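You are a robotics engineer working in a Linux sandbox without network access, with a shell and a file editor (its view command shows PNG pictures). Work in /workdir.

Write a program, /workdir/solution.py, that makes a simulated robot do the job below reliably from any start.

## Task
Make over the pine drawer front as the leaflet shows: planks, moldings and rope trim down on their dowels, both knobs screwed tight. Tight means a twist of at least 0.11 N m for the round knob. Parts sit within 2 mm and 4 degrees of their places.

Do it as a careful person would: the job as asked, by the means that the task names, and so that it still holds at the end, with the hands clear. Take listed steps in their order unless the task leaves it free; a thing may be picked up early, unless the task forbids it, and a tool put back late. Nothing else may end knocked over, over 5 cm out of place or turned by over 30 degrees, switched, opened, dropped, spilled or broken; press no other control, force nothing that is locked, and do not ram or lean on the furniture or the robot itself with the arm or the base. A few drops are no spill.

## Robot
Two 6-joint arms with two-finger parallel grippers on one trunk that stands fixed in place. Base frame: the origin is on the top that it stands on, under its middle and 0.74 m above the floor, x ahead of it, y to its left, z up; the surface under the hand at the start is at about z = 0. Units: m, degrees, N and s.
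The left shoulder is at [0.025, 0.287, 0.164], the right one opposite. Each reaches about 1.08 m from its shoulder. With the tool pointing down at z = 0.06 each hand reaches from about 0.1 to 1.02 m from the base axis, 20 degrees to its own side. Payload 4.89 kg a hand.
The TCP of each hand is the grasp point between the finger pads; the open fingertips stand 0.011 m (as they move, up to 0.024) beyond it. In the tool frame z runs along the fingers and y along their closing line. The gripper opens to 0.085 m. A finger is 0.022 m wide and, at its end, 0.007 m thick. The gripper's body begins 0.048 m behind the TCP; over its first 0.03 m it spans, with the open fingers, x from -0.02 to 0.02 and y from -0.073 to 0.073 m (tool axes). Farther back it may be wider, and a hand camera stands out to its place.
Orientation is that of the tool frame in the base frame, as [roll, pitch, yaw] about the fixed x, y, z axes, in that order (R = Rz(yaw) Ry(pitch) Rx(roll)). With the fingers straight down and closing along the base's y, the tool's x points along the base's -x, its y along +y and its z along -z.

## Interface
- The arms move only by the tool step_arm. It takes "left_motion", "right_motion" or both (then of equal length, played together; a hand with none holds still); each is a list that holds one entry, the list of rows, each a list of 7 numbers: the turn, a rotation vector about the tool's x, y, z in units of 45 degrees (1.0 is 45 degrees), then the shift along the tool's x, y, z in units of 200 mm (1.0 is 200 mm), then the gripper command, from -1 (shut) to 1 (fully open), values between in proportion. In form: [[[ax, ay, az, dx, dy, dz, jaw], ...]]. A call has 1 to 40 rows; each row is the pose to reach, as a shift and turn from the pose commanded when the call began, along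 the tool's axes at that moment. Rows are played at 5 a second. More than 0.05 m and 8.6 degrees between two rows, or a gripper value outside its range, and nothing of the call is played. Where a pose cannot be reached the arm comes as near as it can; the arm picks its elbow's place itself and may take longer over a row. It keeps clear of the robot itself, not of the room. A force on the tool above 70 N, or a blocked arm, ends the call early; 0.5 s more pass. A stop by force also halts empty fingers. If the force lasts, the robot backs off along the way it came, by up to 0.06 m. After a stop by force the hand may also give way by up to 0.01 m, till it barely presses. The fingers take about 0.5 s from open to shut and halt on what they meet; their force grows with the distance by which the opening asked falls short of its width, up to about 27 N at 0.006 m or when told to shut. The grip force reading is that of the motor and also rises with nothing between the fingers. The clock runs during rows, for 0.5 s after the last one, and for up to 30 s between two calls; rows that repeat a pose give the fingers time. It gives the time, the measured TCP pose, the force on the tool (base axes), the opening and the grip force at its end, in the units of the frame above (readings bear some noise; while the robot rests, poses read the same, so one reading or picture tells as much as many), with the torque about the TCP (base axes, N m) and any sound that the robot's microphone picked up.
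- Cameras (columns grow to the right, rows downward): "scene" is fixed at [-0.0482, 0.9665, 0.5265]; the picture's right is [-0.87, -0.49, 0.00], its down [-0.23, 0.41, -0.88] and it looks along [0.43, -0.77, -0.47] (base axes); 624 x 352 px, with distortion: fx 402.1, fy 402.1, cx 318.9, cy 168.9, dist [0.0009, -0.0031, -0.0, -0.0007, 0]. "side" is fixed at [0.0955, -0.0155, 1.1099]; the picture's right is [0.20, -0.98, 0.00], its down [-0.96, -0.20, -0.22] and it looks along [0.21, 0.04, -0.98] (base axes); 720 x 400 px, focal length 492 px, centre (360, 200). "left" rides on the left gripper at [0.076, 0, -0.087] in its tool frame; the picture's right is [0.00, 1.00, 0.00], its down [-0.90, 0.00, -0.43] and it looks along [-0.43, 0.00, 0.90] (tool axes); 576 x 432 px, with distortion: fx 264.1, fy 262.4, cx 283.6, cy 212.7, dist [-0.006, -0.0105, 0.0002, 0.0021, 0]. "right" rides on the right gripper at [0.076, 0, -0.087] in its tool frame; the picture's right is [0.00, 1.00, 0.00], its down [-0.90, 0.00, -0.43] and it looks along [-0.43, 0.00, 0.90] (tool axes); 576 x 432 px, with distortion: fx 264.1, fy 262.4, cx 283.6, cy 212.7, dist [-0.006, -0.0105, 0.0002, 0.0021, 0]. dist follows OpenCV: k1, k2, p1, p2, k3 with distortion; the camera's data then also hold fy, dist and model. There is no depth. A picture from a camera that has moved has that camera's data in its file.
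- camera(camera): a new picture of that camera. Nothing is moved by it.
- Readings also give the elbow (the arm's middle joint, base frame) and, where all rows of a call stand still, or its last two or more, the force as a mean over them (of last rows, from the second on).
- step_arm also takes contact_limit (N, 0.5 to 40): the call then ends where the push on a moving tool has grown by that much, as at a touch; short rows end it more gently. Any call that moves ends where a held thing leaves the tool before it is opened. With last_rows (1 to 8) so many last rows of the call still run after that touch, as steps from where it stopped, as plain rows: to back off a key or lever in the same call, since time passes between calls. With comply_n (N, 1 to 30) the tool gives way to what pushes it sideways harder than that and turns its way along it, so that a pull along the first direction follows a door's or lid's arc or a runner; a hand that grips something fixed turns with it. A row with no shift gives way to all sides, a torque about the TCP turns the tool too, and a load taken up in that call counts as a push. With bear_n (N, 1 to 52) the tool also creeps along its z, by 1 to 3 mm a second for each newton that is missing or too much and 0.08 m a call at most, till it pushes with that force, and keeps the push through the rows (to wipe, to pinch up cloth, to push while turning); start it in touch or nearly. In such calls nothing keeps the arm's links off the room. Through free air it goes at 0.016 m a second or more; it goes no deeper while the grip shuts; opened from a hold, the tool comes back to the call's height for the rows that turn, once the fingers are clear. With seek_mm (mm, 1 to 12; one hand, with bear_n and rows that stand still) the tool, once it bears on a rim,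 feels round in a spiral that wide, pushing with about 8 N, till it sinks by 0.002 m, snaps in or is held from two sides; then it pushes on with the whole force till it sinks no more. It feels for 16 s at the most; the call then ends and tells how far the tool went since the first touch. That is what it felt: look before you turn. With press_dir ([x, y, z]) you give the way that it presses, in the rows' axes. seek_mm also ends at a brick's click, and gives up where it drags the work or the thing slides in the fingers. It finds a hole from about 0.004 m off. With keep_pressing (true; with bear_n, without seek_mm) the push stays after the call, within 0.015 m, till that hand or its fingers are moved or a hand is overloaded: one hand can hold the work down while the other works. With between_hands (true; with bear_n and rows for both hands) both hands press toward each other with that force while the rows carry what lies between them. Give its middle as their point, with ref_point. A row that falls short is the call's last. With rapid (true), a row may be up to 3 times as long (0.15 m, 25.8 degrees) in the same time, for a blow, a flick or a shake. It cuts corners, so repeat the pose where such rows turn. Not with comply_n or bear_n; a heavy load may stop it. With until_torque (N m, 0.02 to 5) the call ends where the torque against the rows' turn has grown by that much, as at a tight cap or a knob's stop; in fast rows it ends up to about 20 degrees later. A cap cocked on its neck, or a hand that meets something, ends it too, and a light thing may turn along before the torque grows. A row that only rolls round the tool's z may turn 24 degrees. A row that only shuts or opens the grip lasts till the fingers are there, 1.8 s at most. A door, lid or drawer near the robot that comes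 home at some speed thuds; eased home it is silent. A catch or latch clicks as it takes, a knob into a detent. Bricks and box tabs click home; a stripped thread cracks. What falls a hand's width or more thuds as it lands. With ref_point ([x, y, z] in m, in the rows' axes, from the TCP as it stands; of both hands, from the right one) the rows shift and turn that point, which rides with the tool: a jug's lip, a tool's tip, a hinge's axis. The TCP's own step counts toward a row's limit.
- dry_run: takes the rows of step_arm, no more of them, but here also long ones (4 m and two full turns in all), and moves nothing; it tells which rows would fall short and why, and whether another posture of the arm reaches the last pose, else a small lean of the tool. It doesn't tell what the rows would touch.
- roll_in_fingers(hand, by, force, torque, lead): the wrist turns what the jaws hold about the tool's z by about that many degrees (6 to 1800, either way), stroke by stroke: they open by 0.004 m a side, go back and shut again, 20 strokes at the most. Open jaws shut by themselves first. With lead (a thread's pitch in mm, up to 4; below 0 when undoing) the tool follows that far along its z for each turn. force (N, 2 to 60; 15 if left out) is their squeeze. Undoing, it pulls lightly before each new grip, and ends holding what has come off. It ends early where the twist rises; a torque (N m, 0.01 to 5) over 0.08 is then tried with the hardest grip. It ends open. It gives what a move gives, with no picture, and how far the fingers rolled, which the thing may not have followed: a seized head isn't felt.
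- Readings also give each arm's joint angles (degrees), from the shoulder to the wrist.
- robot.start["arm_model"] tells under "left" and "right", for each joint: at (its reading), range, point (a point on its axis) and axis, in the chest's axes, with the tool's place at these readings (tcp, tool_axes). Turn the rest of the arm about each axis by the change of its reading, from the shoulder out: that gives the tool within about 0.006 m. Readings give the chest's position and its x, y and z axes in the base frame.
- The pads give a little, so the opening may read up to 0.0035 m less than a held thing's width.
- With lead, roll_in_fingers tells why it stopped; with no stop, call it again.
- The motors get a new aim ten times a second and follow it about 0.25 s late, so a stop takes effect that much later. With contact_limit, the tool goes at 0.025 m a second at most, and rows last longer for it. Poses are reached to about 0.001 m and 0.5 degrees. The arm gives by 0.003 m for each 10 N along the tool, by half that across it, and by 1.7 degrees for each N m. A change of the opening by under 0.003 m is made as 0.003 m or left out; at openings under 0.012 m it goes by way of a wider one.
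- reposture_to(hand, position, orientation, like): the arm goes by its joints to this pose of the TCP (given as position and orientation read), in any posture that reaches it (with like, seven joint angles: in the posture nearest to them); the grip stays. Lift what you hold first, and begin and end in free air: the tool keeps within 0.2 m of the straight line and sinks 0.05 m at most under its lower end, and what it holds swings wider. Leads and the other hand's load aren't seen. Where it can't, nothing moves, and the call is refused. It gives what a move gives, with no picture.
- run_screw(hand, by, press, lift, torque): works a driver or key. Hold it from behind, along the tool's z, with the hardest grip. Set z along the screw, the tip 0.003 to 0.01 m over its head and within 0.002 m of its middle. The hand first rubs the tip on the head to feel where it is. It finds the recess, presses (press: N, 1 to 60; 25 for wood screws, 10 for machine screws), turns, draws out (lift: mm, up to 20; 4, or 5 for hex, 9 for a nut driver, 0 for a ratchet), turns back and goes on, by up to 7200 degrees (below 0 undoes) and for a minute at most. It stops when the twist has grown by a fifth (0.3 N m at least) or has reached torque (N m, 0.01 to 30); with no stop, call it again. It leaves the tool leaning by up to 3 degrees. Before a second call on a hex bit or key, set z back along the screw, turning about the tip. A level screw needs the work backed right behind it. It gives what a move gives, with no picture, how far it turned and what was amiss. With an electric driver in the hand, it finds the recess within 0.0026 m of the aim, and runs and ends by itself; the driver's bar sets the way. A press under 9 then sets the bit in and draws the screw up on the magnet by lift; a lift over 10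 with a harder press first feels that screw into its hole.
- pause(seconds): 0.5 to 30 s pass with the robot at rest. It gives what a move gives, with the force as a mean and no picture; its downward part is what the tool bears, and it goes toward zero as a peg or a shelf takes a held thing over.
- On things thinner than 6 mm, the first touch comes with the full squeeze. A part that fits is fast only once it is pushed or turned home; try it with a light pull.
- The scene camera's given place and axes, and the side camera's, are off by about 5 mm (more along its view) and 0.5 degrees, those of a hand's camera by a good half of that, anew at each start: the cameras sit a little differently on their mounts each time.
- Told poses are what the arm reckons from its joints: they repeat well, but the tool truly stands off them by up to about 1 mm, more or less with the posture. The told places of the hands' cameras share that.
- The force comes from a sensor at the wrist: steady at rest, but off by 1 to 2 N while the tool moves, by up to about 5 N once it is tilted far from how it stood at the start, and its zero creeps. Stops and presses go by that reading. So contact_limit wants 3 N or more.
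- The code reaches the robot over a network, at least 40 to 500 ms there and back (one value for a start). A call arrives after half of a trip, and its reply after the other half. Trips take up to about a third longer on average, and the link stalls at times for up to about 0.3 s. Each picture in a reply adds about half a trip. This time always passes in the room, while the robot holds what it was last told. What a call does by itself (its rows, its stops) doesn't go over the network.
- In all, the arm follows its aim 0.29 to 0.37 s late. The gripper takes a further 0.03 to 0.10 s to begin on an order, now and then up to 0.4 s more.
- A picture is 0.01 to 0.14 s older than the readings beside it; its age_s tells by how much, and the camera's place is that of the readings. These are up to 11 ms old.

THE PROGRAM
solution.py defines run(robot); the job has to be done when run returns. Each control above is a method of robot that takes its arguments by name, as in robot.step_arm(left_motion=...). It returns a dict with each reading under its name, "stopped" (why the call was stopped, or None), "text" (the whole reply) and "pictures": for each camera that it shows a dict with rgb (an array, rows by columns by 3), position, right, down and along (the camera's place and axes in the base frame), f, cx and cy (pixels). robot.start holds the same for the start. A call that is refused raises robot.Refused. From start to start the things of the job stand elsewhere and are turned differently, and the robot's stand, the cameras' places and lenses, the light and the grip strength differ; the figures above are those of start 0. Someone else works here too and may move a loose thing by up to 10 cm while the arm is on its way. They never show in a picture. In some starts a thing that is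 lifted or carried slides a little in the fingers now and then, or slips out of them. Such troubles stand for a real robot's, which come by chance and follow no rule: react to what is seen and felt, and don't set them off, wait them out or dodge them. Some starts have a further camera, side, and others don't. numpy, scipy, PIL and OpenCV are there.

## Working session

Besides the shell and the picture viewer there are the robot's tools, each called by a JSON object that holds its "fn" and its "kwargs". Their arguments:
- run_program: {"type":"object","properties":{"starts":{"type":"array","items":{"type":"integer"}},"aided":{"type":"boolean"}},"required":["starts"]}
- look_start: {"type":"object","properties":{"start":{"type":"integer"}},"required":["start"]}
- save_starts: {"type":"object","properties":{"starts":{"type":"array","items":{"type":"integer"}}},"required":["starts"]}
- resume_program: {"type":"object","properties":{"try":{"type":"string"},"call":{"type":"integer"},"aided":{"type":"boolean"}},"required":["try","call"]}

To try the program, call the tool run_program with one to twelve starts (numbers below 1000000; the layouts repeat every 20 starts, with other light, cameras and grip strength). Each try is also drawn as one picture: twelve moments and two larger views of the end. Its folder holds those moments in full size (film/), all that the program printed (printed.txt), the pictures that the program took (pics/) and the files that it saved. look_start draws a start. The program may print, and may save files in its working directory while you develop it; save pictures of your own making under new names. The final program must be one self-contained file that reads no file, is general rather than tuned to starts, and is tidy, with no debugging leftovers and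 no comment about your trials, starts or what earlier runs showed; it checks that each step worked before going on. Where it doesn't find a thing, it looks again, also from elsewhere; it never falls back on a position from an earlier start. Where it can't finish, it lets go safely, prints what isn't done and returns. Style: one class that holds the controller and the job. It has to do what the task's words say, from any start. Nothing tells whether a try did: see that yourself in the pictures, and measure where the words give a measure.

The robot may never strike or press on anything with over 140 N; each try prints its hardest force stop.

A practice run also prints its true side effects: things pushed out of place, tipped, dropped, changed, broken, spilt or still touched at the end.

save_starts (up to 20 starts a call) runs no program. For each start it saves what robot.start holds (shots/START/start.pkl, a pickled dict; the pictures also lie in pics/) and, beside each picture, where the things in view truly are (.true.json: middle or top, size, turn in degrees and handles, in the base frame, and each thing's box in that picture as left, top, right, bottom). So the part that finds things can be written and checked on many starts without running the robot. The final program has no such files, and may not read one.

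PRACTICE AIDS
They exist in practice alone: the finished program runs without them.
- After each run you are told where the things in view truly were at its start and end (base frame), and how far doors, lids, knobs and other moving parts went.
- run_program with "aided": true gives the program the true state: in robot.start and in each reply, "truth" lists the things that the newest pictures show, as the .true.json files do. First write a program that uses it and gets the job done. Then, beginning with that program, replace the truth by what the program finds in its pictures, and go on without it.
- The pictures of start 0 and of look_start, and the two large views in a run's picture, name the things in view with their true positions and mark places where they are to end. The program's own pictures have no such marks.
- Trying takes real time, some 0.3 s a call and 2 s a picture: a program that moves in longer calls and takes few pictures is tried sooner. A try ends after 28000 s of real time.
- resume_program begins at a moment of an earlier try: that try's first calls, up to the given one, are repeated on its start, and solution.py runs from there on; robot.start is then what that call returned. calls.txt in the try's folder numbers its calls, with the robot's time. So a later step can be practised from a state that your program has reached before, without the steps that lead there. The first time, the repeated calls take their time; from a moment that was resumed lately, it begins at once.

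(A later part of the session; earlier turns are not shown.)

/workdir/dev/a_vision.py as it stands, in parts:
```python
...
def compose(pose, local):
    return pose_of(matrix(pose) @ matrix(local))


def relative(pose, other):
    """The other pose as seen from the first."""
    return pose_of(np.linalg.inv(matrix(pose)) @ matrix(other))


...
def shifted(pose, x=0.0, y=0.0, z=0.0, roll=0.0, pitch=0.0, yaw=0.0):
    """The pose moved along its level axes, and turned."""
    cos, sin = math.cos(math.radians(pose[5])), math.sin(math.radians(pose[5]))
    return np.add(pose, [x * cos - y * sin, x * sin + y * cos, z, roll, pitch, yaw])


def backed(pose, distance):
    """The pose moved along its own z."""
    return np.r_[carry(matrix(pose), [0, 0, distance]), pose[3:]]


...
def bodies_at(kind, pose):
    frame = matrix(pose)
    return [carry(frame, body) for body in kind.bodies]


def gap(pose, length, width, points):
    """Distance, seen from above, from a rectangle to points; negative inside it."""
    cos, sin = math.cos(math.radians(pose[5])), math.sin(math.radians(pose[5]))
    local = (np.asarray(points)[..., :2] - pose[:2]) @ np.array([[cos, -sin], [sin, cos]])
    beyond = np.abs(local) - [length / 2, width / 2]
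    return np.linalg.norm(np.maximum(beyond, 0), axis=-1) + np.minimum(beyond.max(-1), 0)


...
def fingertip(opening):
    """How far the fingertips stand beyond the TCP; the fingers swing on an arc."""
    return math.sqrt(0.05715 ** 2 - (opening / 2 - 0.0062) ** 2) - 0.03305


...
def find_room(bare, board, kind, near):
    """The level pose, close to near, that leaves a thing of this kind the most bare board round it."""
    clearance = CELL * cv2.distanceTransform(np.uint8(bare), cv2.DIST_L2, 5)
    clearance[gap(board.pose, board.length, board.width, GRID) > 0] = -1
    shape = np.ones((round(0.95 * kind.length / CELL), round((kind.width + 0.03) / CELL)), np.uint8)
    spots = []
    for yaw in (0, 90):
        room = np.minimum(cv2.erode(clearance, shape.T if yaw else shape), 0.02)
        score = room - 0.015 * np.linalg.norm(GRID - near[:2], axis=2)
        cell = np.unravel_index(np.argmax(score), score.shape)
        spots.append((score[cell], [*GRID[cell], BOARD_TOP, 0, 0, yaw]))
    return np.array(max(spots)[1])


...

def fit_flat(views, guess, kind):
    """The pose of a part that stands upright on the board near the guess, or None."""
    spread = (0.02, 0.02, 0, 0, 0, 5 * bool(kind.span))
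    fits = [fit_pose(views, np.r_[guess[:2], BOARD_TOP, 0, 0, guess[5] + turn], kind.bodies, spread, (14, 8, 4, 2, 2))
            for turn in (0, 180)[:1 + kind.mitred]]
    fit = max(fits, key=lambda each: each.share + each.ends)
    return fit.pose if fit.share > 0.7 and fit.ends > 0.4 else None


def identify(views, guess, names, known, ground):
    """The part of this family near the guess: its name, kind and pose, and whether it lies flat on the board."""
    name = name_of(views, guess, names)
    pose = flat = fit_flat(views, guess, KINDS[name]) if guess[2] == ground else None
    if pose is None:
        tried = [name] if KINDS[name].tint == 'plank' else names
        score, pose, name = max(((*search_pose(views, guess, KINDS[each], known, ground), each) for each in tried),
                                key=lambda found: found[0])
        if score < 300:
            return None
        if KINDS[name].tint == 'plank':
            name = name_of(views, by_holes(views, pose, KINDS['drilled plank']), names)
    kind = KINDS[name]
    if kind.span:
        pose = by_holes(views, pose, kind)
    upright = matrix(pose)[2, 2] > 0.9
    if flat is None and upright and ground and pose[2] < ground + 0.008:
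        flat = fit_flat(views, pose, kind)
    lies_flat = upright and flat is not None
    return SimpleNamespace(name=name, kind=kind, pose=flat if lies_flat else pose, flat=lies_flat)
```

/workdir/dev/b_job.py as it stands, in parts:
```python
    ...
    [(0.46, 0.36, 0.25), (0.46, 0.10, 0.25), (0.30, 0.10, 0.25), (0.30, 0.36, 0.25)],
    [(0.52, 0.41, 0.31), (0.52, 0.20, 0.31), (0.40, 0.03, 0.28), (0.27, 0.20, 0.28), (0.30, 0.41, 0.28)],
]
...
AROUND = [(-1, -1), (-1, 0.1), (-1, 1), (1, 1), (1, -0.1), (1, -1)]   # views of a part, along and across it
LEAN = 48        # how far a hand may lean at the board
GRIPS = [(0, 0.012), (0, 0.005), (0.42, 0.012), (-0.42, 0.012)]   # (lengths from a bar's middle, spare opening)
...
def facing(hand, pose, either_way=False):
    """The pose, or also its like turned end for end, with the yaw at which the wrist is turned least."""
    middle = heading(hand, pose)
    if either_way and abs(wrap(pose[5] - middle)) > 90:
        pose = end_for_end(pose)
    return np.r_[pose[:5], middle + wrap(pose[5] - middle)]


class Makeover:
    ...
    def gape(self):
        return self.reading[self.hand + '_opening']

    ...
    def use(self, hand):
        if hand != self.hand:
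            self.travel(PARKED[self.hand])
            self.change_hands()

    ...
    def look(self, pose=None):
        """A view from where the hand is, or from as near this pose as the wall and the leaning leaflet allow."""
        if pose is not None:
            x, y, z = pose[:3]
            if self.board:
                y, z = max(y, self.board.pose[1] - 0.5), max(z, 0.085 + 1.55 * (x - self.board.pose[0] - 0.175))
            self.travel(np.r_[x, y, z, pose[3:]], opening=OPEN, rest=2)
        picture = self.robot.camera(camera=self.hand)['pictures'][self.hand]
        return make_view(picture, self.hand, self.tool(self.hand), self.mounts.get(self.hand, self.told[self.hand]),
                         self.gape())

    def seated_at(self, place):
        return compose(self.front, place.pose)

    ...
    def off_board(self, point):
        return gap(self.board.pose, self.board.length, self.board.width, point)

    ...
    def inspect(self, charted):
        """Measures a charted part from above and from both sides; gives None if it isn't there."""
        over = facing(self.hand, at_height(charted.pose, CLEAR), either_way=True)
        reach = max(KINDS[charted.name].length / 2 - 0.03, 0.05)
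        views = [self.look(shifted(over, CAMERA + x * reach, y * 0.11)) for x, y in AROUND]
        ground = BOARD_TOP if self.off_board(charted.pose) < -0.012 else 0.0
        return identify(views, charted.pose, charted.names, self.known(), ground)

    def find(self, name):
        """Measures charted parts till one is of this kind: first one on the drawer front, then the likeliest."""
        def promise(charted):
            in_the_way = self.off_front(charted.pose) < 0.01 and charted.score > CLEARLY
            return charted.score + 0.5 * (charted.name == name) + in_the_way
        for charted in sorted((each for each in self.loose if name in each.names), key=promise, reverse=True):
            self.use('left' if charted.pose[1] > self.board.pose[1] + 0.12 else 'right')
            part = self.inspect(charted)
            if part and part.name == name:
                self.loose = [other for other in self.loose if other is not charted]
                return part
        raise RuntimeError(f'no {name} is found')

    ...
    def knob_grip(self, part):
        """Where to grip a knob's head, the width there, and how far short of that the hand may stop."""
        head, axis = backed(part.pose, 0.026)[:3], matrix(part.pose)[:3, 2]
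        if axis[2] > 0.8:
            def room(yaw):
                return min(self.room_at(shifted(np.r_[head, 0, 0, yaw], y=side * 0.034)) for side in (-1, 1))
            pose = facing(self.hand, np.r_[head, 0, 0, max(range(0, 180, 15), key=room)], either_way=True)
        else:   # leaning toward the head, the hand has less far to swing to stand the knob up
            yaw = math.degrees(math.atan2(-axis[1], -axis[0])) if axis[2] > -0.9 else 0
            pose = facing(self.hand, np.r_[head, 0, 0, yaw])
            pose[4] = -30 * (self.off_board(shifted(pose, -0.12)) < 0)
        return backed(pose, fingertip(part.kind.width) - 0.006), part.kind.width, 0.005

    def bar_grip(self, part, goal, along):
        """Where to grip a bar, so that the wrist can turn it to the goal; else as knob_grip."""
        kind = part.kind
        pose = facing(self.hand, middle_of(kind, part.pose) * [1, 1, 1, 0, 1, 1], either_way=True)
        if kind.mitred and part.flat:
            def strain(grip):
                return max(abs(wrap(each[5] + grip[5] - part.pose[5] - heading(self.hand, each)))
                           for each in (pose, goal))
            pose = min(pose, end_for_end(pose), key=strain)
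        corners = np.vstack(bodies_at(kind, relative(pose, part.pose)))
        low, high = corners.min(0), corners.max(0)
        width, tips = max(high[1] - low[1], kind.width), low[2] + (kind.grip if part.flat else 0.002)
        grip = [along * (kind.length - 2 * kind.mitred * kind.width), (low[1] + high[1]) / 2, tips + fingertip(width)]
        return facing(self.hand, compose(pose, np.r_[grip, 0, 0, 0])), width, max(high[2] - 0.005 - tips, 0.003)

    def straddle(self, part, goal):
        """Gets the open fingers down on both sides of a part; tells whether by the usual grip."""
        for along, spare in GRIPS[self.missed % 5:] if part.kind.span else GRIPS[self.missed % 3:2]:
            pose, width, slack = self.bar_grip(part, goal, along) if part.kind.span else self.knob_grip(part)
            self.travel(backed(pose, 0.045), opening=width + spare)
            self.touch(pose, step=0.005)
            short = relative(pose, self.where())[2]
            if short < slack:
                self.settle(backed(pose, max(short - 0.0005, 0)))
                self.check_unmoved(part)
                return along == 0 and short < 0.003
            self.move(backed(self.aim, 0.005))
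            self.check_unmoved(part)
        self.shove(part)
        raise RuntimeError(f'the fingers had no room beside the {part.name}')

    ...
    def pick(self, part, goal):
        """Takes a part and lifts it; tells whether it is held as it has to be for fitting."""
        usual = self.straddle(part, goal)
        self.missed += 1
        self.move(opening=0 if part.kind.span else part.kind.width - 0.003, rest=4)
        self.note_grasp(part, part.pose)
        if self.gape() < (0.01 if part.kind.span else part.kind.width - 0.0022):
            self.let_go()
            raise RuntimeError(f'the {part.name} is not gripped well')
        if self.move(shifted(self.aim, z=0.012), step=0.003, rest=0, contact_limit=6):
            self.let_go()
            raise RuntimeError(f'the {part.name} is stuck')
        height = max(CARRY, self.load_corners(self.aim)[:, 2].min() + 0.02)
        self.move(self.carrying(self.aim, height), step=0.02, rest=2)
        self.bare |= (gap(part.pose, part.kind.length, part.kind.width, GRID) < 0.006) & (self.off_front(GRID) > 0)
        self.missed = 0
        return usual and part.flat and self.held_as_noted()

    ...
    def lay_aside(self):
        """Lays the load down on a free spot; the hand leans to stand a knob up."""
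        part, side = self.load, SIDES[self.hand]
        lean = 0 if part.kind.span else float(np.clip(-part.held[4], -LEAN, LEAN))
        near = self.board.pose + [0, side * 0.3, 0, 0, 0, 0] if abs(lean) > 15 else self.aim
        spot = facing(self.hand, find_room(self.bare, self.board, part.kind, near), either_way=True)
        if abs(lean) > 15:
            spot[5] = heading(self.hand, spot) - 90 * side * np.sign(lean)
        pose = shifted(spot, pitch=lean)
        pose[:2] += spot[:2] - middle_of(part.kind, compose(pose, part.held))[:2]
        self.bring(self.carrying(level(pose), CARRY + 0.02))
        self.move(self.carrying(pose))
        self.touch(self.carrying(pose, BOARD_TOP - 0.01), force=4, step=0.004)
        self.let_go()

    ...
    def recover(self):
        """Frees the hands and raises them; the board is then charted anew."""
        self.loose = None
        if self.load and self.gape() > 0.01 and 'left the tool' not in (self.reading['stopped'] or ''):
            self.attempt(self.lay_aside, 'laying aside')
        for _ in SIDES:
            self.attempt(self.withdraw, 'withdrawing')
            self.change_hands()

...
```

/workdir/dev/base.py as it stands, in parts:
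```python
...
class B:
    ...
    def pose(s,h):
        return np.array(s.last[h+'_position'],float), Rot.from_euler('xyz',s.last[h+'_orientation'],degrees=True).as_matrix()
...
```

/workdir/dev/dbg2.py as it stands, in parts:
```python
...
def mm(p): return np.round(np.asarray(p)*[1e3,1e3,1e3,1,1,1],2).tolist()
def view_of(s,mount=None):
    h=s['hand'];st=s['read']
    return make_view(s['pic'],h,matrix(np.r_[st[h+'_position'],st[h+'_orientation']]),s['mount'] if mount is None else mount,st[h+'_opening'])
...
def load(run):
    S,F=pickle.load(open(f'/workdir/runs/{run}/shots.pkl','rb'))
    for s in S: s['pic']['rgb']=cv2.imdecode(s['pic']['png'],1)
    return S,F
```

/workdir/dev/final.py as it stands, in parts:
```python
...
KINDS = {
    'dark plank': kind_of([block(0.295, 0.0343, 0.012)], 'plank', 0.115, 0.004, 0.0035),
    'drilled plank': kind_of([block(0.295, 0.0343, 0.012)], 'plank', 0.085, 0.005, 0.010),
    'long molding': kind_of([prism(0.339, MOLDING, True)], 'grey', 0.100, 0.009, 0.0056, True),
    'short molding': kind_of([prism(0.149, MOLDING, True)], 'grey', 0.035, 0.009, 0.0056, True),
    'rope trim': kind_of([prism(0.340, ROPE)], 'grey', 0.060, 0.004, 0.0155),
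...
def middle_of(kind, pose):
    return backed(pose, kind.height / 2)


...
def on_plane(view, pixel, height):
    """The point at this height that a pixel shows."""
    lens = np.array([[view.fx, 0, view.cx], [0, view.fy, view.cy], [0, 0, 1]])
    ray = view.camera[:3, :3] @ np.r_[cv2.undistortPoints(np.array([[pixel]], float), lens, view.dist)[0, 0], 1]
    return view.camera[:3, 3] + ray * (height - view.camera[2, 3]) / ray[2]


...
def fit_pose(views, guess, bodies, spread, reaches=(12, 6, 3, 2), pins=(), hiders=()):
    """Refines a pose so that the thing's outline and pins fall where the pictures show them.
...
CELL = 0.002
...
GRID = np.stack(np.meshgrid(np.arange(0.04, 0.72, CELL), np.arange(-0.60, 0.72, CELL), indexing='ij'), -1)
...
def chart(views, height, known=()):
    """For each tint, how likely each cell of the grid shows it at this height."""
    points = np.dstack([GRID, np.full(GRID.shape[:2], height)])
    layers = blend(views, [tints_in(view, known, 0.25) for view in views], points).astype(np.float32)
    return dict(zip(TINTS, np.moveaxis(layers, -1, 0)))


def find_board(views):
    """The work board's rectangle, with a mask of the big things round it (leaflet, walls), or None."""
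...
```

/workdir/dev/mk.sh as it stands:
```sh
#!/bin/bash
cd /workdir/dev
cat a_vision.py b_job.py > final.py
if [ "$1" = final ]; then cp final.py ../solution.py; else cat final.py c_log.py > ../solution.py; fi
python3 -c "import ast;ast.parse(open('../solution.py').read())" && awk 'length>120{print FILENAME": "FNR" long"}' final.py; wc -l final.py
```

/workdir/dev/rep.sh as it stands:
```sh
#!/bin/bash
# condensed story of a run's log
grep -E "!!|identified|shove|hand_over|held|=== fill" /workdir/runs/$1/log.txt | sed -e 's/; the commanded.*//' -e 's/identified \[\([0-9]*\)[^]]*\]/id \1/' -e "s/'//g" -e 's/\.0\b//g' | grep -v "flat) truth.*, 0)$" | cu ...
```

View /workdir/pics/m1.png

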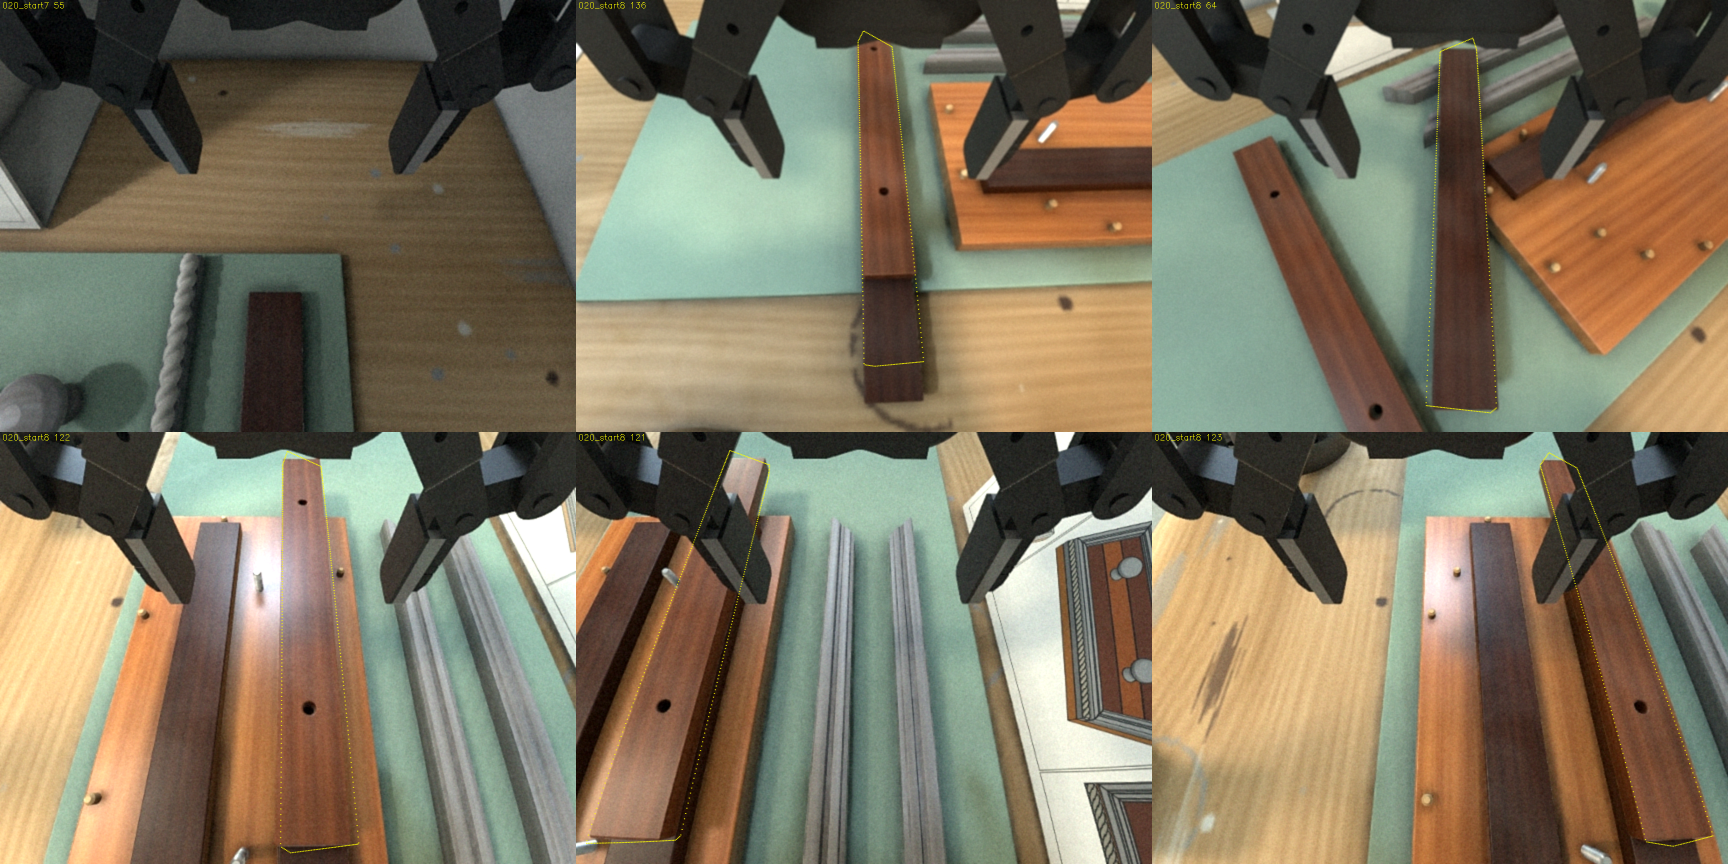

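```bash
cd /workdir/dev && cat > t25.py <<'EOF'
from dbg2 import *
import glob,os
S,F=load('020_start7'); v=view_of(S[55]); print(S[55]['read']['right_position'],S[55]['read']['right_elbow'],[on_plane(v,p,0) for p in ((85,311),(0,151))])
# wall line per layout from the first survey: nearest y of the big foreign region on the right
for run in sorted(glob.glob('/workdir/runs/0[01]*_start*')):
    if not os.path.exists(run+'/shots.pkl') or int(os.path.basename(run)[:3]) not in (8,12,17): continue
    try:
        S,F=load(os.path.basename(run)); vs=[view_of(s) for s in S[:8]]
    except Exception as e: print(run,e); continue
    t=chart(vs,0.0); b=find_board(vs); out=[]
    for x in (0.25,0.4,0.55):
        i=int((x-0.04)/CELL); row=(t['table']+t['pine']+t['board'])[i-3:i+4].mean(0); ys=GRID[i,:,1]; seen=sum(t.values())[i]>0.5
        w=ys[(row<0.4)&(ys<b.pose[1]-0.46)&seen]; out.append(round(w.max(),3) if len(w) else None)
    print(os.path.basename(run),'board y %.3f'%b.pose[1],out)
EOF
python3 t25.py
cat > t26.py <<'EOF'
from dbg2 import *
import sys
for a in sys.argv[1:]:
    run,_,sel=a.partition(':'); S,F=load(run); I=pickle.load(open(f'/workdir/runs/{run}/ids.pkl','rb'))
    for r in I:
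        if str(r['views'][0]) not in sel.split(','): continue
        g,names,known,gr=r['args']; vs=[view_of(S[i]) for i in r['views']]; k=KINDS[r['got'][0]]; p=r['got'][1]
        print(run,r['views'][0],mm(middle_of(k,p)),r['truth'])
        for roll in (None,0,30,-30):
            m=middle_of(k,p); m[3]=m[3] if roll is None else roll
            f=fit_pose(vs,m,[b-[0,0,k.height/2] for b in k.bodies],(0.004,0.004,0.004,10,2,2),(8,5,3,2,2))
            print('   ',roll,np.round(mm(f.pose),1).tolist(),'share %.2f ends %.2f bias %.2f'%(f.share,f.ends,f.bias))
EOF
python3 t26.py 020_start7:37 020_start8:63,79,121 017_start1:72 017_start2:43
```

```text
[0.5274, -0.3394, 0.11] [0.102, -0.4179, 0.587] [array([ 0.6535, -0.536 ,  0.    ]), array([ 0.4928, -0.5509,  0.    ])]
008_start0 board y 0.075 [np.float64(-0.546), np.float64(-0.546), np.float64(-0.544)]
008_start1 board y 0.079 [np.float64(-0.546), np.float64(-0.546), np.float64(-0.544)]
008_start2 board y 0.076 [np.float64(-0.546), np.float64(-0.546), np.float64(-0.542)]
008_start3 board y 0.020 [None, None, None]
012_start1 board y 0.079 [np.float64(-0.546), np.float64(-0.546), np.float64(-0.546)]
012_start3 board y 0.020 [None, None, None]
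012_start4 board y 0.022 [np.float64(-0.598), np.float64(-0.598), np.float64(-0.598)]
012_start6 board y 0.068 [np.float64(-0.55), np.float64(-0.548), np.float64(-0.55)]
017_start0 board y 0.075 [np.float64(-0.546), np.float64(-0.544), np.float64(-0.544)]
017_start1 board y 0.079 [np.float64(-0.546), np.float64(-0.546), np.float64(-0.546)]
017_start2 board y 0.076 [np.float64(-0.544), np.float64(-0.544), np.float64(-0.542)]
017_start4 board y 0.023 [np.float64(-0.598), np.float64(-0.598), np.float64(-0.598)]
020_start7 37 [334.08, 161.74, 38.96, -7.38, -1.59, 99.0] ('dark plank', [0.335, 0.162, 0.039], -81.0, 3)
    None [334.8, 161.5, 38.7, -1.6, -2.3, 99.0] share 0.94 ends 0.91 bias 0.70
    0 [334.8, 161.5, 38.7, -1.6, -2.3, 99.0] share 0.94 ends 0.91 bias 0.70
    30 [335.6, 161.5, 38.6, 31.6, -1.8, 99.3] share 0.77 ends 0.63 bias 1.13
    -30 [334.5, 161.5, 38.8, -5.4, -2.2, 98.8] share 0.76 ends 0.82 bias 0.94
020_start8 63 [388.7, 245.6, 34.97, -23.54, 0.05, -35.02] ('dark plank', [0.387, 0.245, 0.033], -35.0, 0)
    None [387.4, 245.3, 32.8, -2.0, 0.0, -34.6] share 0.98 ends 0.97 bias 0.82
    0 [387.4, 245.3, 32.8, -2.0, 0.0, -34.6] share 0.98 ends 0.97 bias 0.82
    30 [387.4, 245.3, 32.8, -1.9, 0.0, -34.6] share 0.98 ends 0.97 bias 0.82
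    -30 [388.0, 245.9, 37.1, -21.4, 0.1, -34.5] share 0.78 ends 0.75 bias 1.43
020_start8 79 [395.19, 256.32, 31.64, 24.88, 4.23, 144.78] ('dark plank', [0.395, 0.255, 0.032], -35.0, 13)
    None [395.5, 255.4, 31.3, 13.7, 5.2, 145.1] share 0.95 ends 0.96 bias 0.83
    0 [395.4, 255.4, 31.3, 13.6, 5.2, 145.1] share 0.96 ends 0.96 bias 0.83
    30 [395.5, 255.4, 31.3, 13.7, 5.2, 145.1] share 0.95 ends 0.96 bias 0.83
    -30 [396.0, 255.3, 30.3, -17.9, 3.0, 145.4] share 0.69 ends 0.54 bias 0.72
020_start8 121 [366.93, 145.99, 46.36, 22.38, 0.24, 90.54] ('drilled plank', [0.364, 0.147, 0.045], -90.0, 0)
    None [364.9, 146.4, 45.3, -0.4, -0.1, 90.0] share 0.91 ends 0.91 bias 0.50
    0 [364.9, 146.4, 45.3, -0.4, -0.1, 90.0] share 0.91 ends 0.91 bias 0.49
    30 [365.0, 146.5, 45.5, -0.1, 0.1, 90.1] share 0.94 ends 0.91 bias 0.58
    -30 [365.0, 146.5, 45.6, -2.5, -0.1, 90.0] share 0.94 ends 0.91 bias 0.32
017_start1 72 [262.66, 83.02, 37.41, 18.28, -0.1, -93.37] ('dark plank', [0.261, 0.082, 0.038], -93.0, 18)
    None [263.3, 83.6, 34.4, 8.6, 0.1, -93.1] share 0.92 ends 0.37 bias -1.97
    0 [263.3, 83.6, 34.4, 8.5, 0.1, -93.1] share 0.91 ends 0.35 bias -1.98
    30 [261.2, 84.1, 36.7, 24.4, 0.2, -93.1] share 0.91 ends 0.10 bias -1.77
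    -30 [264.4, 82.9, 34.4, -19.7, 0.2, -93.2] share 0.82 ends 0.38 bias 0.50
017_start2 43 [387.94, 350.2, 28.9, -18.77, 5.92, -25.74] ('dark plank', [0.386, 0.35, 0.027], -27.0, 8)
    None [387.3, 351.8, 28.6, -10.2, 3.9, -26.9] share 0.91 ends 0.88 bias 1.72
    0 [387.5, 352.2, 27.9, -10.1, 3.5, -27.2] share 0.93 ends 0.91 bias 1.68
    30 [386.7, 350.3, 26.3, 9.4, 3.7, -26.9] share 0.89 ends 0.97 bias 0.85
    -30 [387.3, 351.7, 28.7, -10.4, 3.9, -26.9] share 0.91 ends 0.88 bias 1.69
```

```bash
cd /workdir/dev && python3 - <<'EOF'
p='/workdir/dev/b_job.py'; s=open(p).read()
def rep(a,b,cnt=1):
    global s
    assert s.count(a)==cnt,(a,s.count(a)); s=s.replace(a,b)
rep("[(0.52, 0.41, 0.31), (0.52, 0.20, 0.31), (0.40, 0.03, 0.28), (0.27, 0.20, 0.28), (0.30, 0.41, 0.28)]","[(0.52, 0.37, 0.31), (0.52, 0.18, 0.31), (0.40, 0.03, 0.28), (0.27, 0.18, 0.28), (0.30, 0.38, 0.28)]")
rep("""LEAN = 48 ""","""WALL = 0.42      # farther than this to the right of the board's middle, the right forearm nears the wall
LEAN = 48 """)
rep("""                y, z = max(y, self.board.pose[1] - 0.5), max(z, 0.085 + 1.55 * (x - self.board.pose[0] - 0.175))
""","""                y = max(y, self.board.pose[1] - WALL - 0.08 * (self.hand == 'left'))
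                z = max(z, 0.085 + 1.55 * (x - self.board.pose[0] - LEAFLET))
""")
rep("""WALL = 0.42 ""","""LEAFLET = 0.175  # farther than this beyond the board's middle, the leaflet slopes up
WALL = 0.42 """)
rep("""self.use('left' if charted.pose[1] > self.board.pose[1] + 0.12 else 'right')
            part = self.inspect(charted)
            if part and part.name == name:""","""self.use('right' if -WALL < charted.pose[1] - self.board.pose[1] < 0.12 else 'left')
            part = self.inspect(charted)
            if part and (part.name == name or not part.flat):""")
rep('''"""Measures charted parts till one is of this kind: first one on the drawer front, then the likeliest."""''','''"""Measures charted parts, the likeliest first, till one is of this kind or has to be laid flat."""''')
rep("""            pose[4] = -30 * (self.off_board(shifted(pose, -0.12)) < 0)
""","""            x, y = (shifted(pose, -0.14) - self.board.pose)[:2]
            pose[4] = -30 * (x < LEAFLET and y > -WALL)
""")
rep("side * 0.3, 0","side * 0.26, 0")
a=s.index("        corners = np.vstack(bodies_at(kind, relative(pose, part.pose)))"); b=s.index("    def straddle(")
s=s[:a]+'''        pose = compose(pose, [along * (kind.length - 2 * kind.mitred * kind.width), 0, 0, 0, 0, 0])
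        corners = np.vstack(bodies_at(kind, relative(pose, part.pose)))
        low, high = corners.min(0), corners.max(0)
        width, tips = max(high[1] - low[1], kind.width), low[2] + (kind.grip if part.flat else 0.002)
        for place in self.seated:   # the fingers stay above a seated part that lies between them
            seat = self.seated_at(place)
            if gap(seat, place.kind.length, place.kind.width, pose) < width / 2 + 0.002 and not part.flat:
                tips = max(tips, seat[2] + place.kind.height + 0.002 - pose[2])
        grip = compose(pose, [0, (low[1] + high[1]) / 2, tips + fingertip(width), 0, 0, 0])
        return facing(self.hand, grip), width, high[2] - 0.004 - tips

'''+s[b:]
rep("(0.01 if part.kind.span else","(0.007 if part.kind.span else")
rep("self.gape() > 0.01 and","self.gape() > 0.007 and")
open(p,'w').write(s)

p='/workdir/dev/a_vision.py'; s=open(p).read()
rep("room = np.minimum(cv2.erode(clearance, shape.T if yaw else shape), 0.02)","room = np.minimum(cv2.erode(clearance, shape.T if yaw else shape), 0.012)")
rep("""    clearance[gap(board.pose, board.length, board.width, GRID) > 0] = -1
""","""    clearance[gap(board.pose, board.length, board.width, GRID) > 0] = -1
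    clearance[GRID[..., 1] < board.pose[1] - 0.38] = -1   # too near the wall
""")
rep('''def fit_flat(''','''def fit_askew(views, guess, kind):
    """Refines a bar's pose by its edges, which tell its roll better than its silhouettes do."""
    middle, bodies = middle_of(kind, guess), [body - [0, 0, kind.height / 2] for body in kind.bodies]
    fits = [fit_pose(views, np.r_[middle[:3], roll, middle[4:]], bodies, (0.004, 0.004, 0.004, 10, 2, 2),
                     (8, 5, 3, 2, 2)) for roll in (middle[3], 90 * round(middle[3] / 90))]
    fit = max(fits, key=lambda each: each.share + each.ends)
    return backed(fit.pose, -kind.height / 2) if fit.share > 0.7 and fit.ends > 0.6 else guess


def fit_flat(''')
rep("""        if KINDS[name].tint == 'plank':
            name = name_of""","""        if KINDS[name].span:
            pose = fit_askew(views, pose, KINDS[name])
        if KINDS[name].tint == 'plank':
            name = name_of""")
open(p,'w').write(s)
EOF
./mk.sh && echo "DROP.update({k: 1 for k in range(2, 10)})" >> ../solution.py
```

```text
1289 final.py
```

{"fn": "run_program", "kwargs": {"starts": [9,10,11], "aided": true}}

```text
start 9: the program ran to its end; ended at 2908 s after 1561 calls; force stops 0; side effects: none; picture: runs/021_start9/film.png
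truly, at the start (base frame, m): pine drawer front middle [0.293, 0.072, 0.028], turned -91.0 degrees; long molding middle [0.424, 0.07, 0.018], turned -91.0 degrees; long molding middle [0.478, 0.07, 0.018], turned 89.0 degrees; short molding middle [0.286, -0.148, 0.018], turned 179.0 degrees; short molding middle [0.285, -0.203, 0.018], turned -1.0 degrees; drilled plank middle [0.35, 0.366, 0.015], turned -1.0 degrees; dark plank middle [0.349, 0.299, 0.015], turned -1.0 degrees; dark plank middle [0.35, 0.433, 0.015], turned -1.0 degrees; rope trim middle [0.374, -0.263, 0.017], turned 178.0 degrees; round knob middle [0.421, -0.149, 0.026], turned -91.0 degrees; round knob middle [0.42, -0.211, 0.026], turned -91.0 degrees; drawer front leaflet middle [0.667, 0.064, 0.133], turned -88.0 degrees; drawer front work board middle [0.358, 0.071, 0.005], turned -91.0 degrees
truly, at the end (base frame, m): pine drawer front middle [0.294, 0.072, 0.028], turned -91.0 degrees; long molding middle [0.374, 0.282, 0.018], turned 180.0 degrees; long molding middle [0.366, 0.071, 0.036], turned 89.0 degrees; short molding middle [0.286, -0.148, 0.018], turned 179.0 degrees; short molding middle [0.286, -0.203, 0.018], turned -1.0 degrees; drilled plank middle [0.302, 0.072, 0.033], turned -91.0 degrees; dark plank middle [0.337, 0.072, 0.033], turned -91.0 degrees; dark plank middle [0.267, 0.072, 0.033], turned -91.0 degrees; rope trim middle [0.374, -0.263, 0.017], turned 178.0 degrees; round knob middle [0.421, -0.149, 0.026], turned -91.0 degrees; round knob middle [0.42, -0.211, 0.026], turned -91.0 degrees
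laid flat first
dark plank: the dark plank lay askew and is laid flat first
dark plank: stopped in row 8 (right hand): the arm was blocked; the commanded pose is now the measured one
dark plank: stopped in row 8 (right hand): the arm was blocked; the commanded pose is now the measured one
drilled plank: test drop: the held thing left the tool
drilled plank: stopped in row 3 (left hand): the held thing left the tool; the commanded pose is now the measured one
drilled plank: stopped in row 8 (right hand): the arm was blocked (forearm on something outside); the commanded pose is now the measured one
drilled plank: stopped in row 8 (right hand): the arm was blocked; the commanded pose is now the measured one
drilled plank: the drilled plank lay askew and is laid flat first
long molding: the long molding lay askew and is laid flat first
long molding: stopped in row 8 (right hand): the arm was blocked; the commanded pose is now the measured one
long molding: test drop: the held thing left the tool
long molding: the long molding lay askew and is laid flat first
long molding: stopped in row 8 (right hand): the arm was blocked; the commanded pose is now the measured one
long molding: stopped in row 8 (right hand): the arm was blocked; the commanded pose is now the measured one
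long molding: the fingers had no room beside the long molding
long molding: the fingers had no room beside the long molding
long molding: the fingers had no room beside the long molding
long molding: the long molding lay askew and is laid flat first
long molding: the fingers had no room beside the long molding
long molding: the fingers had no room beside the long molding
long molding: the fingers had no room beside the long molding
long molding: the fingers had no room beside the long molding
long molding: stopped in row 8 (right hand): the arm was blocked; the commanded pose is now the measured one
long molding: the fingers had no room beside the long molding
long molding: the fingers had no room beside the long molding
long molding: the fingers had no room beside the long molding
long molding: the fingers had no room beside the long molding
long molding: stopped in row 8 (right hand): the arm was blocked; the commanded pose is now the measured one
long molding: stopped in row 8 (right hand): the arm was blocked; the commanded pose is now the measured one
long molding: the fingers had no room beside the long molding
Not done: long molding, short molding, short molding, rope trim, knob, knob

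start 10: the program ran to its end; ended at 702 s after 413 calls; force stops 0; side effects: none; picture: runs/021_start10/film.png
truly, at the start (base frame, m): pine drawer front middle [0.272, 0.076, 0.028], turned -90.0 degrees; long molding middle [0.403, 0.076, 0.018], turned -90.0 degrees; long molding middle [0.456, 0.076, 0.018], turned 90.0 degrees; short molding middle [0.267, -0.144, 0.018], turned -180.0 degrees; short molding middle [0.267, -0.199, 0.018], turned 0.0 degrees; drilled plank middle [0.325, 0.371, 0.015], turned 0.0 degrees; dark plank middle [0.325, 0.304, 0.015], turned 0.0 degrees; dark plank middle [0.325, 0.438, 0.015], turned 0.0 degrees; rope trim middle [0.337, -0.269, 0.017], turned 0.0 degrees; round knob middle [0.402, -0.144, 0.026], turned -90.0 degrees; round knob middle [0.417, -0.202, 0.026], turned 129.0 degrees; drawer front leaflet middle [0.633, 0.101, 0.133], turned -90.0 degrees; drawer front work board middle [0.337, 0.076, 0.005], turned -90.0 degrees
truly, at the end (base frame, m): pine drawer front middle [0.272, 0.076, 0.028], turned -90.0 degrees; long molding middle [0.393, 0.042, 0.018], turned 90.0 degrees; long molding middle [0.456, 0.076, 0.018], turned 90.0 degrees; short molding middle [0.267, -0.144, 0.018], turned 180.0 degrees; short molding middle [0.267, -0.199, 0.018], turned 0.0 degrees; drilled plank middle [0.28, 0.076, 0.033], turned -90.0 degrees; dark plank middle [0.315, 0.076, 0.033], turned -90.0 degrees; dark plank middle [0.245, 0.076, 0.033], turned -90.0 degrees; rope trim middle [0.337, -0.269, 0.017], turned 0.0 degrees; round knob middle [0.402, -0.145, 0.026], turned -90.0 degrees; round knob middle [0.417, -0.202, 0.026], turned 129.0 degrees
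drilled plank: test drop: the held thing left the tool
drilled plank: stopped in row 8 (right hand): the arm was blocked; the commanded pose is now the measured one
drilled plank: stopped in row 2 (right hand): the arm was blocked; the commanded pose is now the measured one
drilled plank: stopped in row 8 (right hand): the arm was blocked; the commanded pose is now the measured one
long molding: test drop: the held thing left the tool
long molding: the long molding lay askew and is laid flat first
long molding: stopped in row 8 (right hand): the arm was blocked; the commanded pose is now the measured one
long molding: stopped in row 2 (right hand): the arm was blocked (forearm on something outside); the commanded pose is now the measured one
long molding: stopped in row 8 (right hand): the arm was blocked (forearm on something outside); the commanded pose is now the measured one
long molding: stopped in row 8 (right hand): the arm was blocked; the commanded pose is now the measured one
long molding: stopped in row 8 (right hand): the arm was blocked; the commanded pose is now the measured one
long molding: stopped in row 8 (right hand): the arm was blocked (forearm on something outside); the commanded pose is now the measured one
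long molding: stopped in row 2 (right hand): the arm was blocked; the commanded pose is now the measured one
long molding: stopped in row 8 (right hand): the arm was blocked; the commanded pose is now the measured one
long molding: stopped in row 8 (right hand): the arm was blocked; the commanded pose is now the measured one
long molding: stopped in row 8 (right hand): the arm was blocked; the commanded pose is now the measured one
Not done: long molding, long molding, short molding, short molding, rope trim, knob, knob

start 11: the program ran to its end; ended at 2332 s after 1079 calls; force stops 0; side effects: none; picture: runs/021_start11/film.png
truly, at the start (base frame, m): pine drawer front middle [0.314, 0.071, 0.028], turned -91.0 degrees; long molding middle [0.445, 0.069, 0.018], turned -91.0 degrees; long molding middle [0.499, 0.069, 0.018], turned 89.0 degrees; short molding middle [0.307, -0.149, 0.018], turned 179.0 degrees; short molding middle [0.307, -0.205, 0.018], turned -1.0 degrees; drilled plank middle [0.37, 0.365, 0.015], turned -1.0 degrees; dark plank middle [0.369, 0.298, 0.015], turned -1.0 degrees; dark plank middle [0.371, 0.432, 0.015], turned -1.0 degrees; rope trim middle [0.376, -0.275, 0.017], turned -1.0 degrees; round knob middle [0.451, -0.152, 0.026], turned -1.0 degrees; round knob middle [0.442, -0.213, 0.026], turned -91.0 degrees; drawer front leaflet middle [0.68, 0.102, 0.133], turned -89.0 degrees; drawer front work board middle [0.379, 0.07, 0.005], turned -91.0 degrees
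truly, at the end (base frame, m): pine drawer front middle [0.314, 0.071, 0.028], turned -91.0 degrees; long molding middle [0.387, 0.069, 0.036], turned 89.0 degrees; long molding middle [0.369, 0.28, 0.018], turned -180.0 degrees; short molding middle [0.307, -0.149, 0.018], turned 179.0 degrees; short molding middle [0.307, -0.205, 0.018], turned -1.0 degrees; drilled plank middle [0.323, 0.07, 0.033], turned -91.0 degrees; dark plank middle [0.287, 0.071, 0.033], turned -91.0 degrees; dark plank middle [0.357, 0.07, 0.033], turned -91.0 degrees; rope trim middle [0.376, -0.275, 0.017], turned -1.0 degrees; round knob middle [0.451, -0.152, 0.026], turned -1.0 degrees; round knob middle [0.442, -0.213, 0.026], turned -91.0 degrees
drilled plank: test drop: the held thing left the tool
drilled plank: stopped in row 2 (right hand): the arm was blocked; the commanded pose is now the measured one
drilled plank: stopped in row 2 (right hand): the arm was blocked (forearm on something outside); the commanded pose is now the measured one
drilled plank: stopped in row 2 (right hand): the arm was blocked (forearm on something outside); the commanded pose is now the measured one
drilled plank: the drilled plank lay askew and is laid flat first
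long molding: test drop: the held thing left the tool
long molding: stopped in row 8 (right hand): the arm was blocked; the commanded pose is now the measured one
long molding: stopped in row 8 (right hand): the arm was blocked (forearm on something outside); the commanded pose is now the measured one
long molding: the long molding is not gripped well
long molding: the long molding lay askew and is laid flat first
long molding: the fingers had no room beside the long molding
long molding: the fingers had no room beside the long molding
long molding: stopped in row 8 (right hand): the arm was blocked; the commanded pose is now the measured one
long molding: the fingers had no room beside the long molding
long molding: the fingers had no room beside the long molding
long molding: stopped in row 8 (right hand): the arm was blocked; the commanded pose is now the measured one
long molding: the fingers had no room beside the long molding
long molding: the fingers had no room beside the long molding
long molding: stopped in row 8 (right hand): the arm was blocked; the commanded pose is now the measured one
long molding: stopped in row 2 (right hand): the arm was blocked (forearm on something outside); the commanded pose is now the measured one
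long molding: the fingers had no room beside the long molding
long molding: the fingers had no room beside the long molding
long molding: the fingers had no room beside the long molding
Not done: long molding, short molding, short molding, rope trim, knob, knob
```

```bash
cd /workdir/dev; grep -h -B1 "blocked" ../runs/021_start1[01]/log.txt | grep -v "^--" | cut -c1-130 | head -16; python3 - <<'EOF'
from dbg2 import *
S,F=load('021_start10')
for i in range(44,62):
    s=S[i]; r=s['read']; h=s['hand']; print(i,s['call'],h,r[h+'_position'],r[h+'_elbow'],r[h+'_joint angles'])
EOF
./rep.sh 021_start11 150 | sed -n '22,50p'
```

```text
[256] > survey call 151
[282]   !! survey stopped in row 8 (right hand): the arm was blocked; the commanded pose is now the measured one
[285] > survey call 170
[296]   !! survey stopped in row 2 (right hand): the arm was blocked; the commanded pose is now the measured one
[299] > survey call 180
[309]   !! survey stopped in row 8 (right hand): the arm was blocked; the commanded pose is now the measured one
[571] > survey call 329
[580]   !! survey stopped in row 8 (right hand): the arm was blocked; the commanded pose is now the measured one
[584] > survey call 337
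[594]   !! survey stopped in row 2 (right hand): the arm was blocked (forearm on something outside); the commanded pose is now the
[598] > survey call 347
[607]   !! survey stopped in row 8 (right hand): the arm was blocked (forearm on something outside); the commanded pose is now the
[611] > survey call 355
[620]   !! survey stopped in row 8 (right hand): the arm was blocked; the commanded pose is now the measured one
[624] > survey call 363
[633]   !! survey stopped in row 8 (right hand): the arm was blocked; the commanded pose is now the measured one
44 139 left [0.5177, 0.2604, 0.1101] [0.1111, 0.4102, 0.5862] [3.1, 6.9, 0.0, 119.8, 126.7, 89.9, 3.0]
45 143 left [0.3254, 0.3708, 0.037] [-0.061, 0.3711, 0.569] [-19.2, -17.9, 0.0, 155.5, 137.7, 90.1, -19.2]
46 147 left [0.325, 0.371, 0.0905] [-0.1261, 0.3469, 0.5392] [-19.4, -28.1, 0.0, 149.9, 121.9, 90.0, -19.4]
47 153 left [0.5202, 0.4, 0.3103] [0.0129, 0.4011, 0.5859] [-14.5, -6.8, 0.0, 101.7, 94.9, 90.0, -14.5]
48 155 left [0.5198, 0.2101, 0.3101] [0.056, 0.4139, 0.5888] [9.1, -0.4, 0.0, 95.8, 95.4, 90.0, 9.1]
49 157 left [0.3996, 0.0603, 0.2799] [0.0481, 0.419, 0.5891] [30.9, -1.4, 0.0, 101.3, 99.9, 90.0, 30.8]
50 159 left [0.2698, 0.2104, 0.2797] [-0.1591, 0.484, 0.523] [18.1, -32.4, 0.0, 122.5, 90.2, 90.0, 18.0]
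51 161 left [0.3, 0.4105, 0.2806] [-0.1831, 0.2619, 0.4751] [-31.7, -43.0, 0.0, 126.0, 83.0, 89.9, -31.7]
52 164 right [0.5198, -0.3401, 0.3097] [0.0179, -0.408, 0.5871] [-6.8, -5.8, 0.0, 100.9, 95.0, 90.0, -6.6]
53 166 right [0.5199, -0.1497, 0.3104] [0.0831, -0.406, 0.5881] [15.9, 3.5, 0.0, 91.7, 95.1, 90.0, 16.0]
54 168 right [0.3991, -0.0002, 0.2796] [0.0849, -0.3929, 0.5871] [36.7, 4.9, 0.0, 94.7, 99.6, 90.0, 36.5]
55 172 right [0.5191, -0.3393, 0.3103] [0.0168, -0.4078, 0.5869] [-6.8, -6.0, 0.0, 101.0, 95.1, 89.8, -6.7]
56 174 right [0.5196, -0.1497, 0.3107] [0.0821, -0.406, 0.5881] [15.8, 3.4, 0.0, 91.8, 95.3, 89.8, 15.9]
57 176 right [0.3987, -0.0004, 0.2806] [0.0841, -0.3929, 0.5881] [36.7, 4.8, 0.0, 94.8, 99.7, 89.9, 36.8]
58 178 right [0.2705, -0.1507, 0.2805] [-0.0982, -0.4989, 0.551] [28.8, -24.5, 0.0, 118.6, 94.0, 90.0, 28.6]
59 182 right [0.5191, -0.3402, 0.3104] [0.0171, -0.408, 0.5868] [-6.7, -6.0, 0.0, 101.0, 95.2, 90.2, -6.4]
60 184 right [0.5203, -0.1497, 0.31] [0.0831, -0.406, 0.588] [16.0, 3.5, 0.0, 91.7, 95.3, 90.2, 16.3]
61 186 right [0.4, 0.0005, 0.2807] [0.085, -0.3919, 0.5871] [36.6, 5.0, 0.0, 94.5, 99.5, 89.9, 36.4]
[708] === fill long molding call 337 shot 106
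[720]   !! survey stopped in row 8 (right hand): the arm was blocked
[724] === fill long molding call 345 shot 109
[738]   !! survey stopped in row 8 (right hand): the arm was blocked (forearm on something outside)
[741] === fill long molding call 353 shot 112
[816]   id 122 (long molding, [444.7, 69.1, 17.5, -90, 0, -90.5], ASKEW) truth (long molding, [0.445, 0.069, 0.018], -91, 0)
[833]   held [-0.7, 8.5, -31.5, -90, -0, 180] 0
[836]   !! pick the long molding is not gripped well
[841] === fill long molding call 398 shot 128
[911]   id 136 (long molding, [479.8, 68.9, 19.6, 88.7, 0.2, 89.3], ASKEW) truth (long molding, [0.48, 0.068, 0.02], 89, 90)
[938]   held [-0.1, 8.5, -23.3, 90, 0, -0] 0.0167
[942] > hand_over call 438
[960]   held [50, 0, -29.5, 0, 0, 180] 0.0216
[991] === fill long molding call 454 shot 142
[1101] > shove long molding call 506
[1115]   !! pick the fingers had no room beside the long molding
[1119] === fill long molding call 513 shot 162
[1207]   held [-0.1, 0, -33.4, -0, -0, 0] 0.0216
[1258] === fill long molding call 576 shot 180
[1318] > shove long molding call 607
[1333]   !! pick the fingers had no room beside the long molding
[1337] === fill long molding call 614 shot 190
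[1370]   !! survey stopped in row 8 (right hand): the arm was blocked
[1374] === fill long molding call 633 shot 198
[1479] > shove long molding call 684
[1494]   !! pick the fingers had no room beside the long molding
[1498] === fill long molding call 691 shot 218
[1602] > shove long molding call 739
[1616]   !! pick the fingers had no room beside the long molding
```

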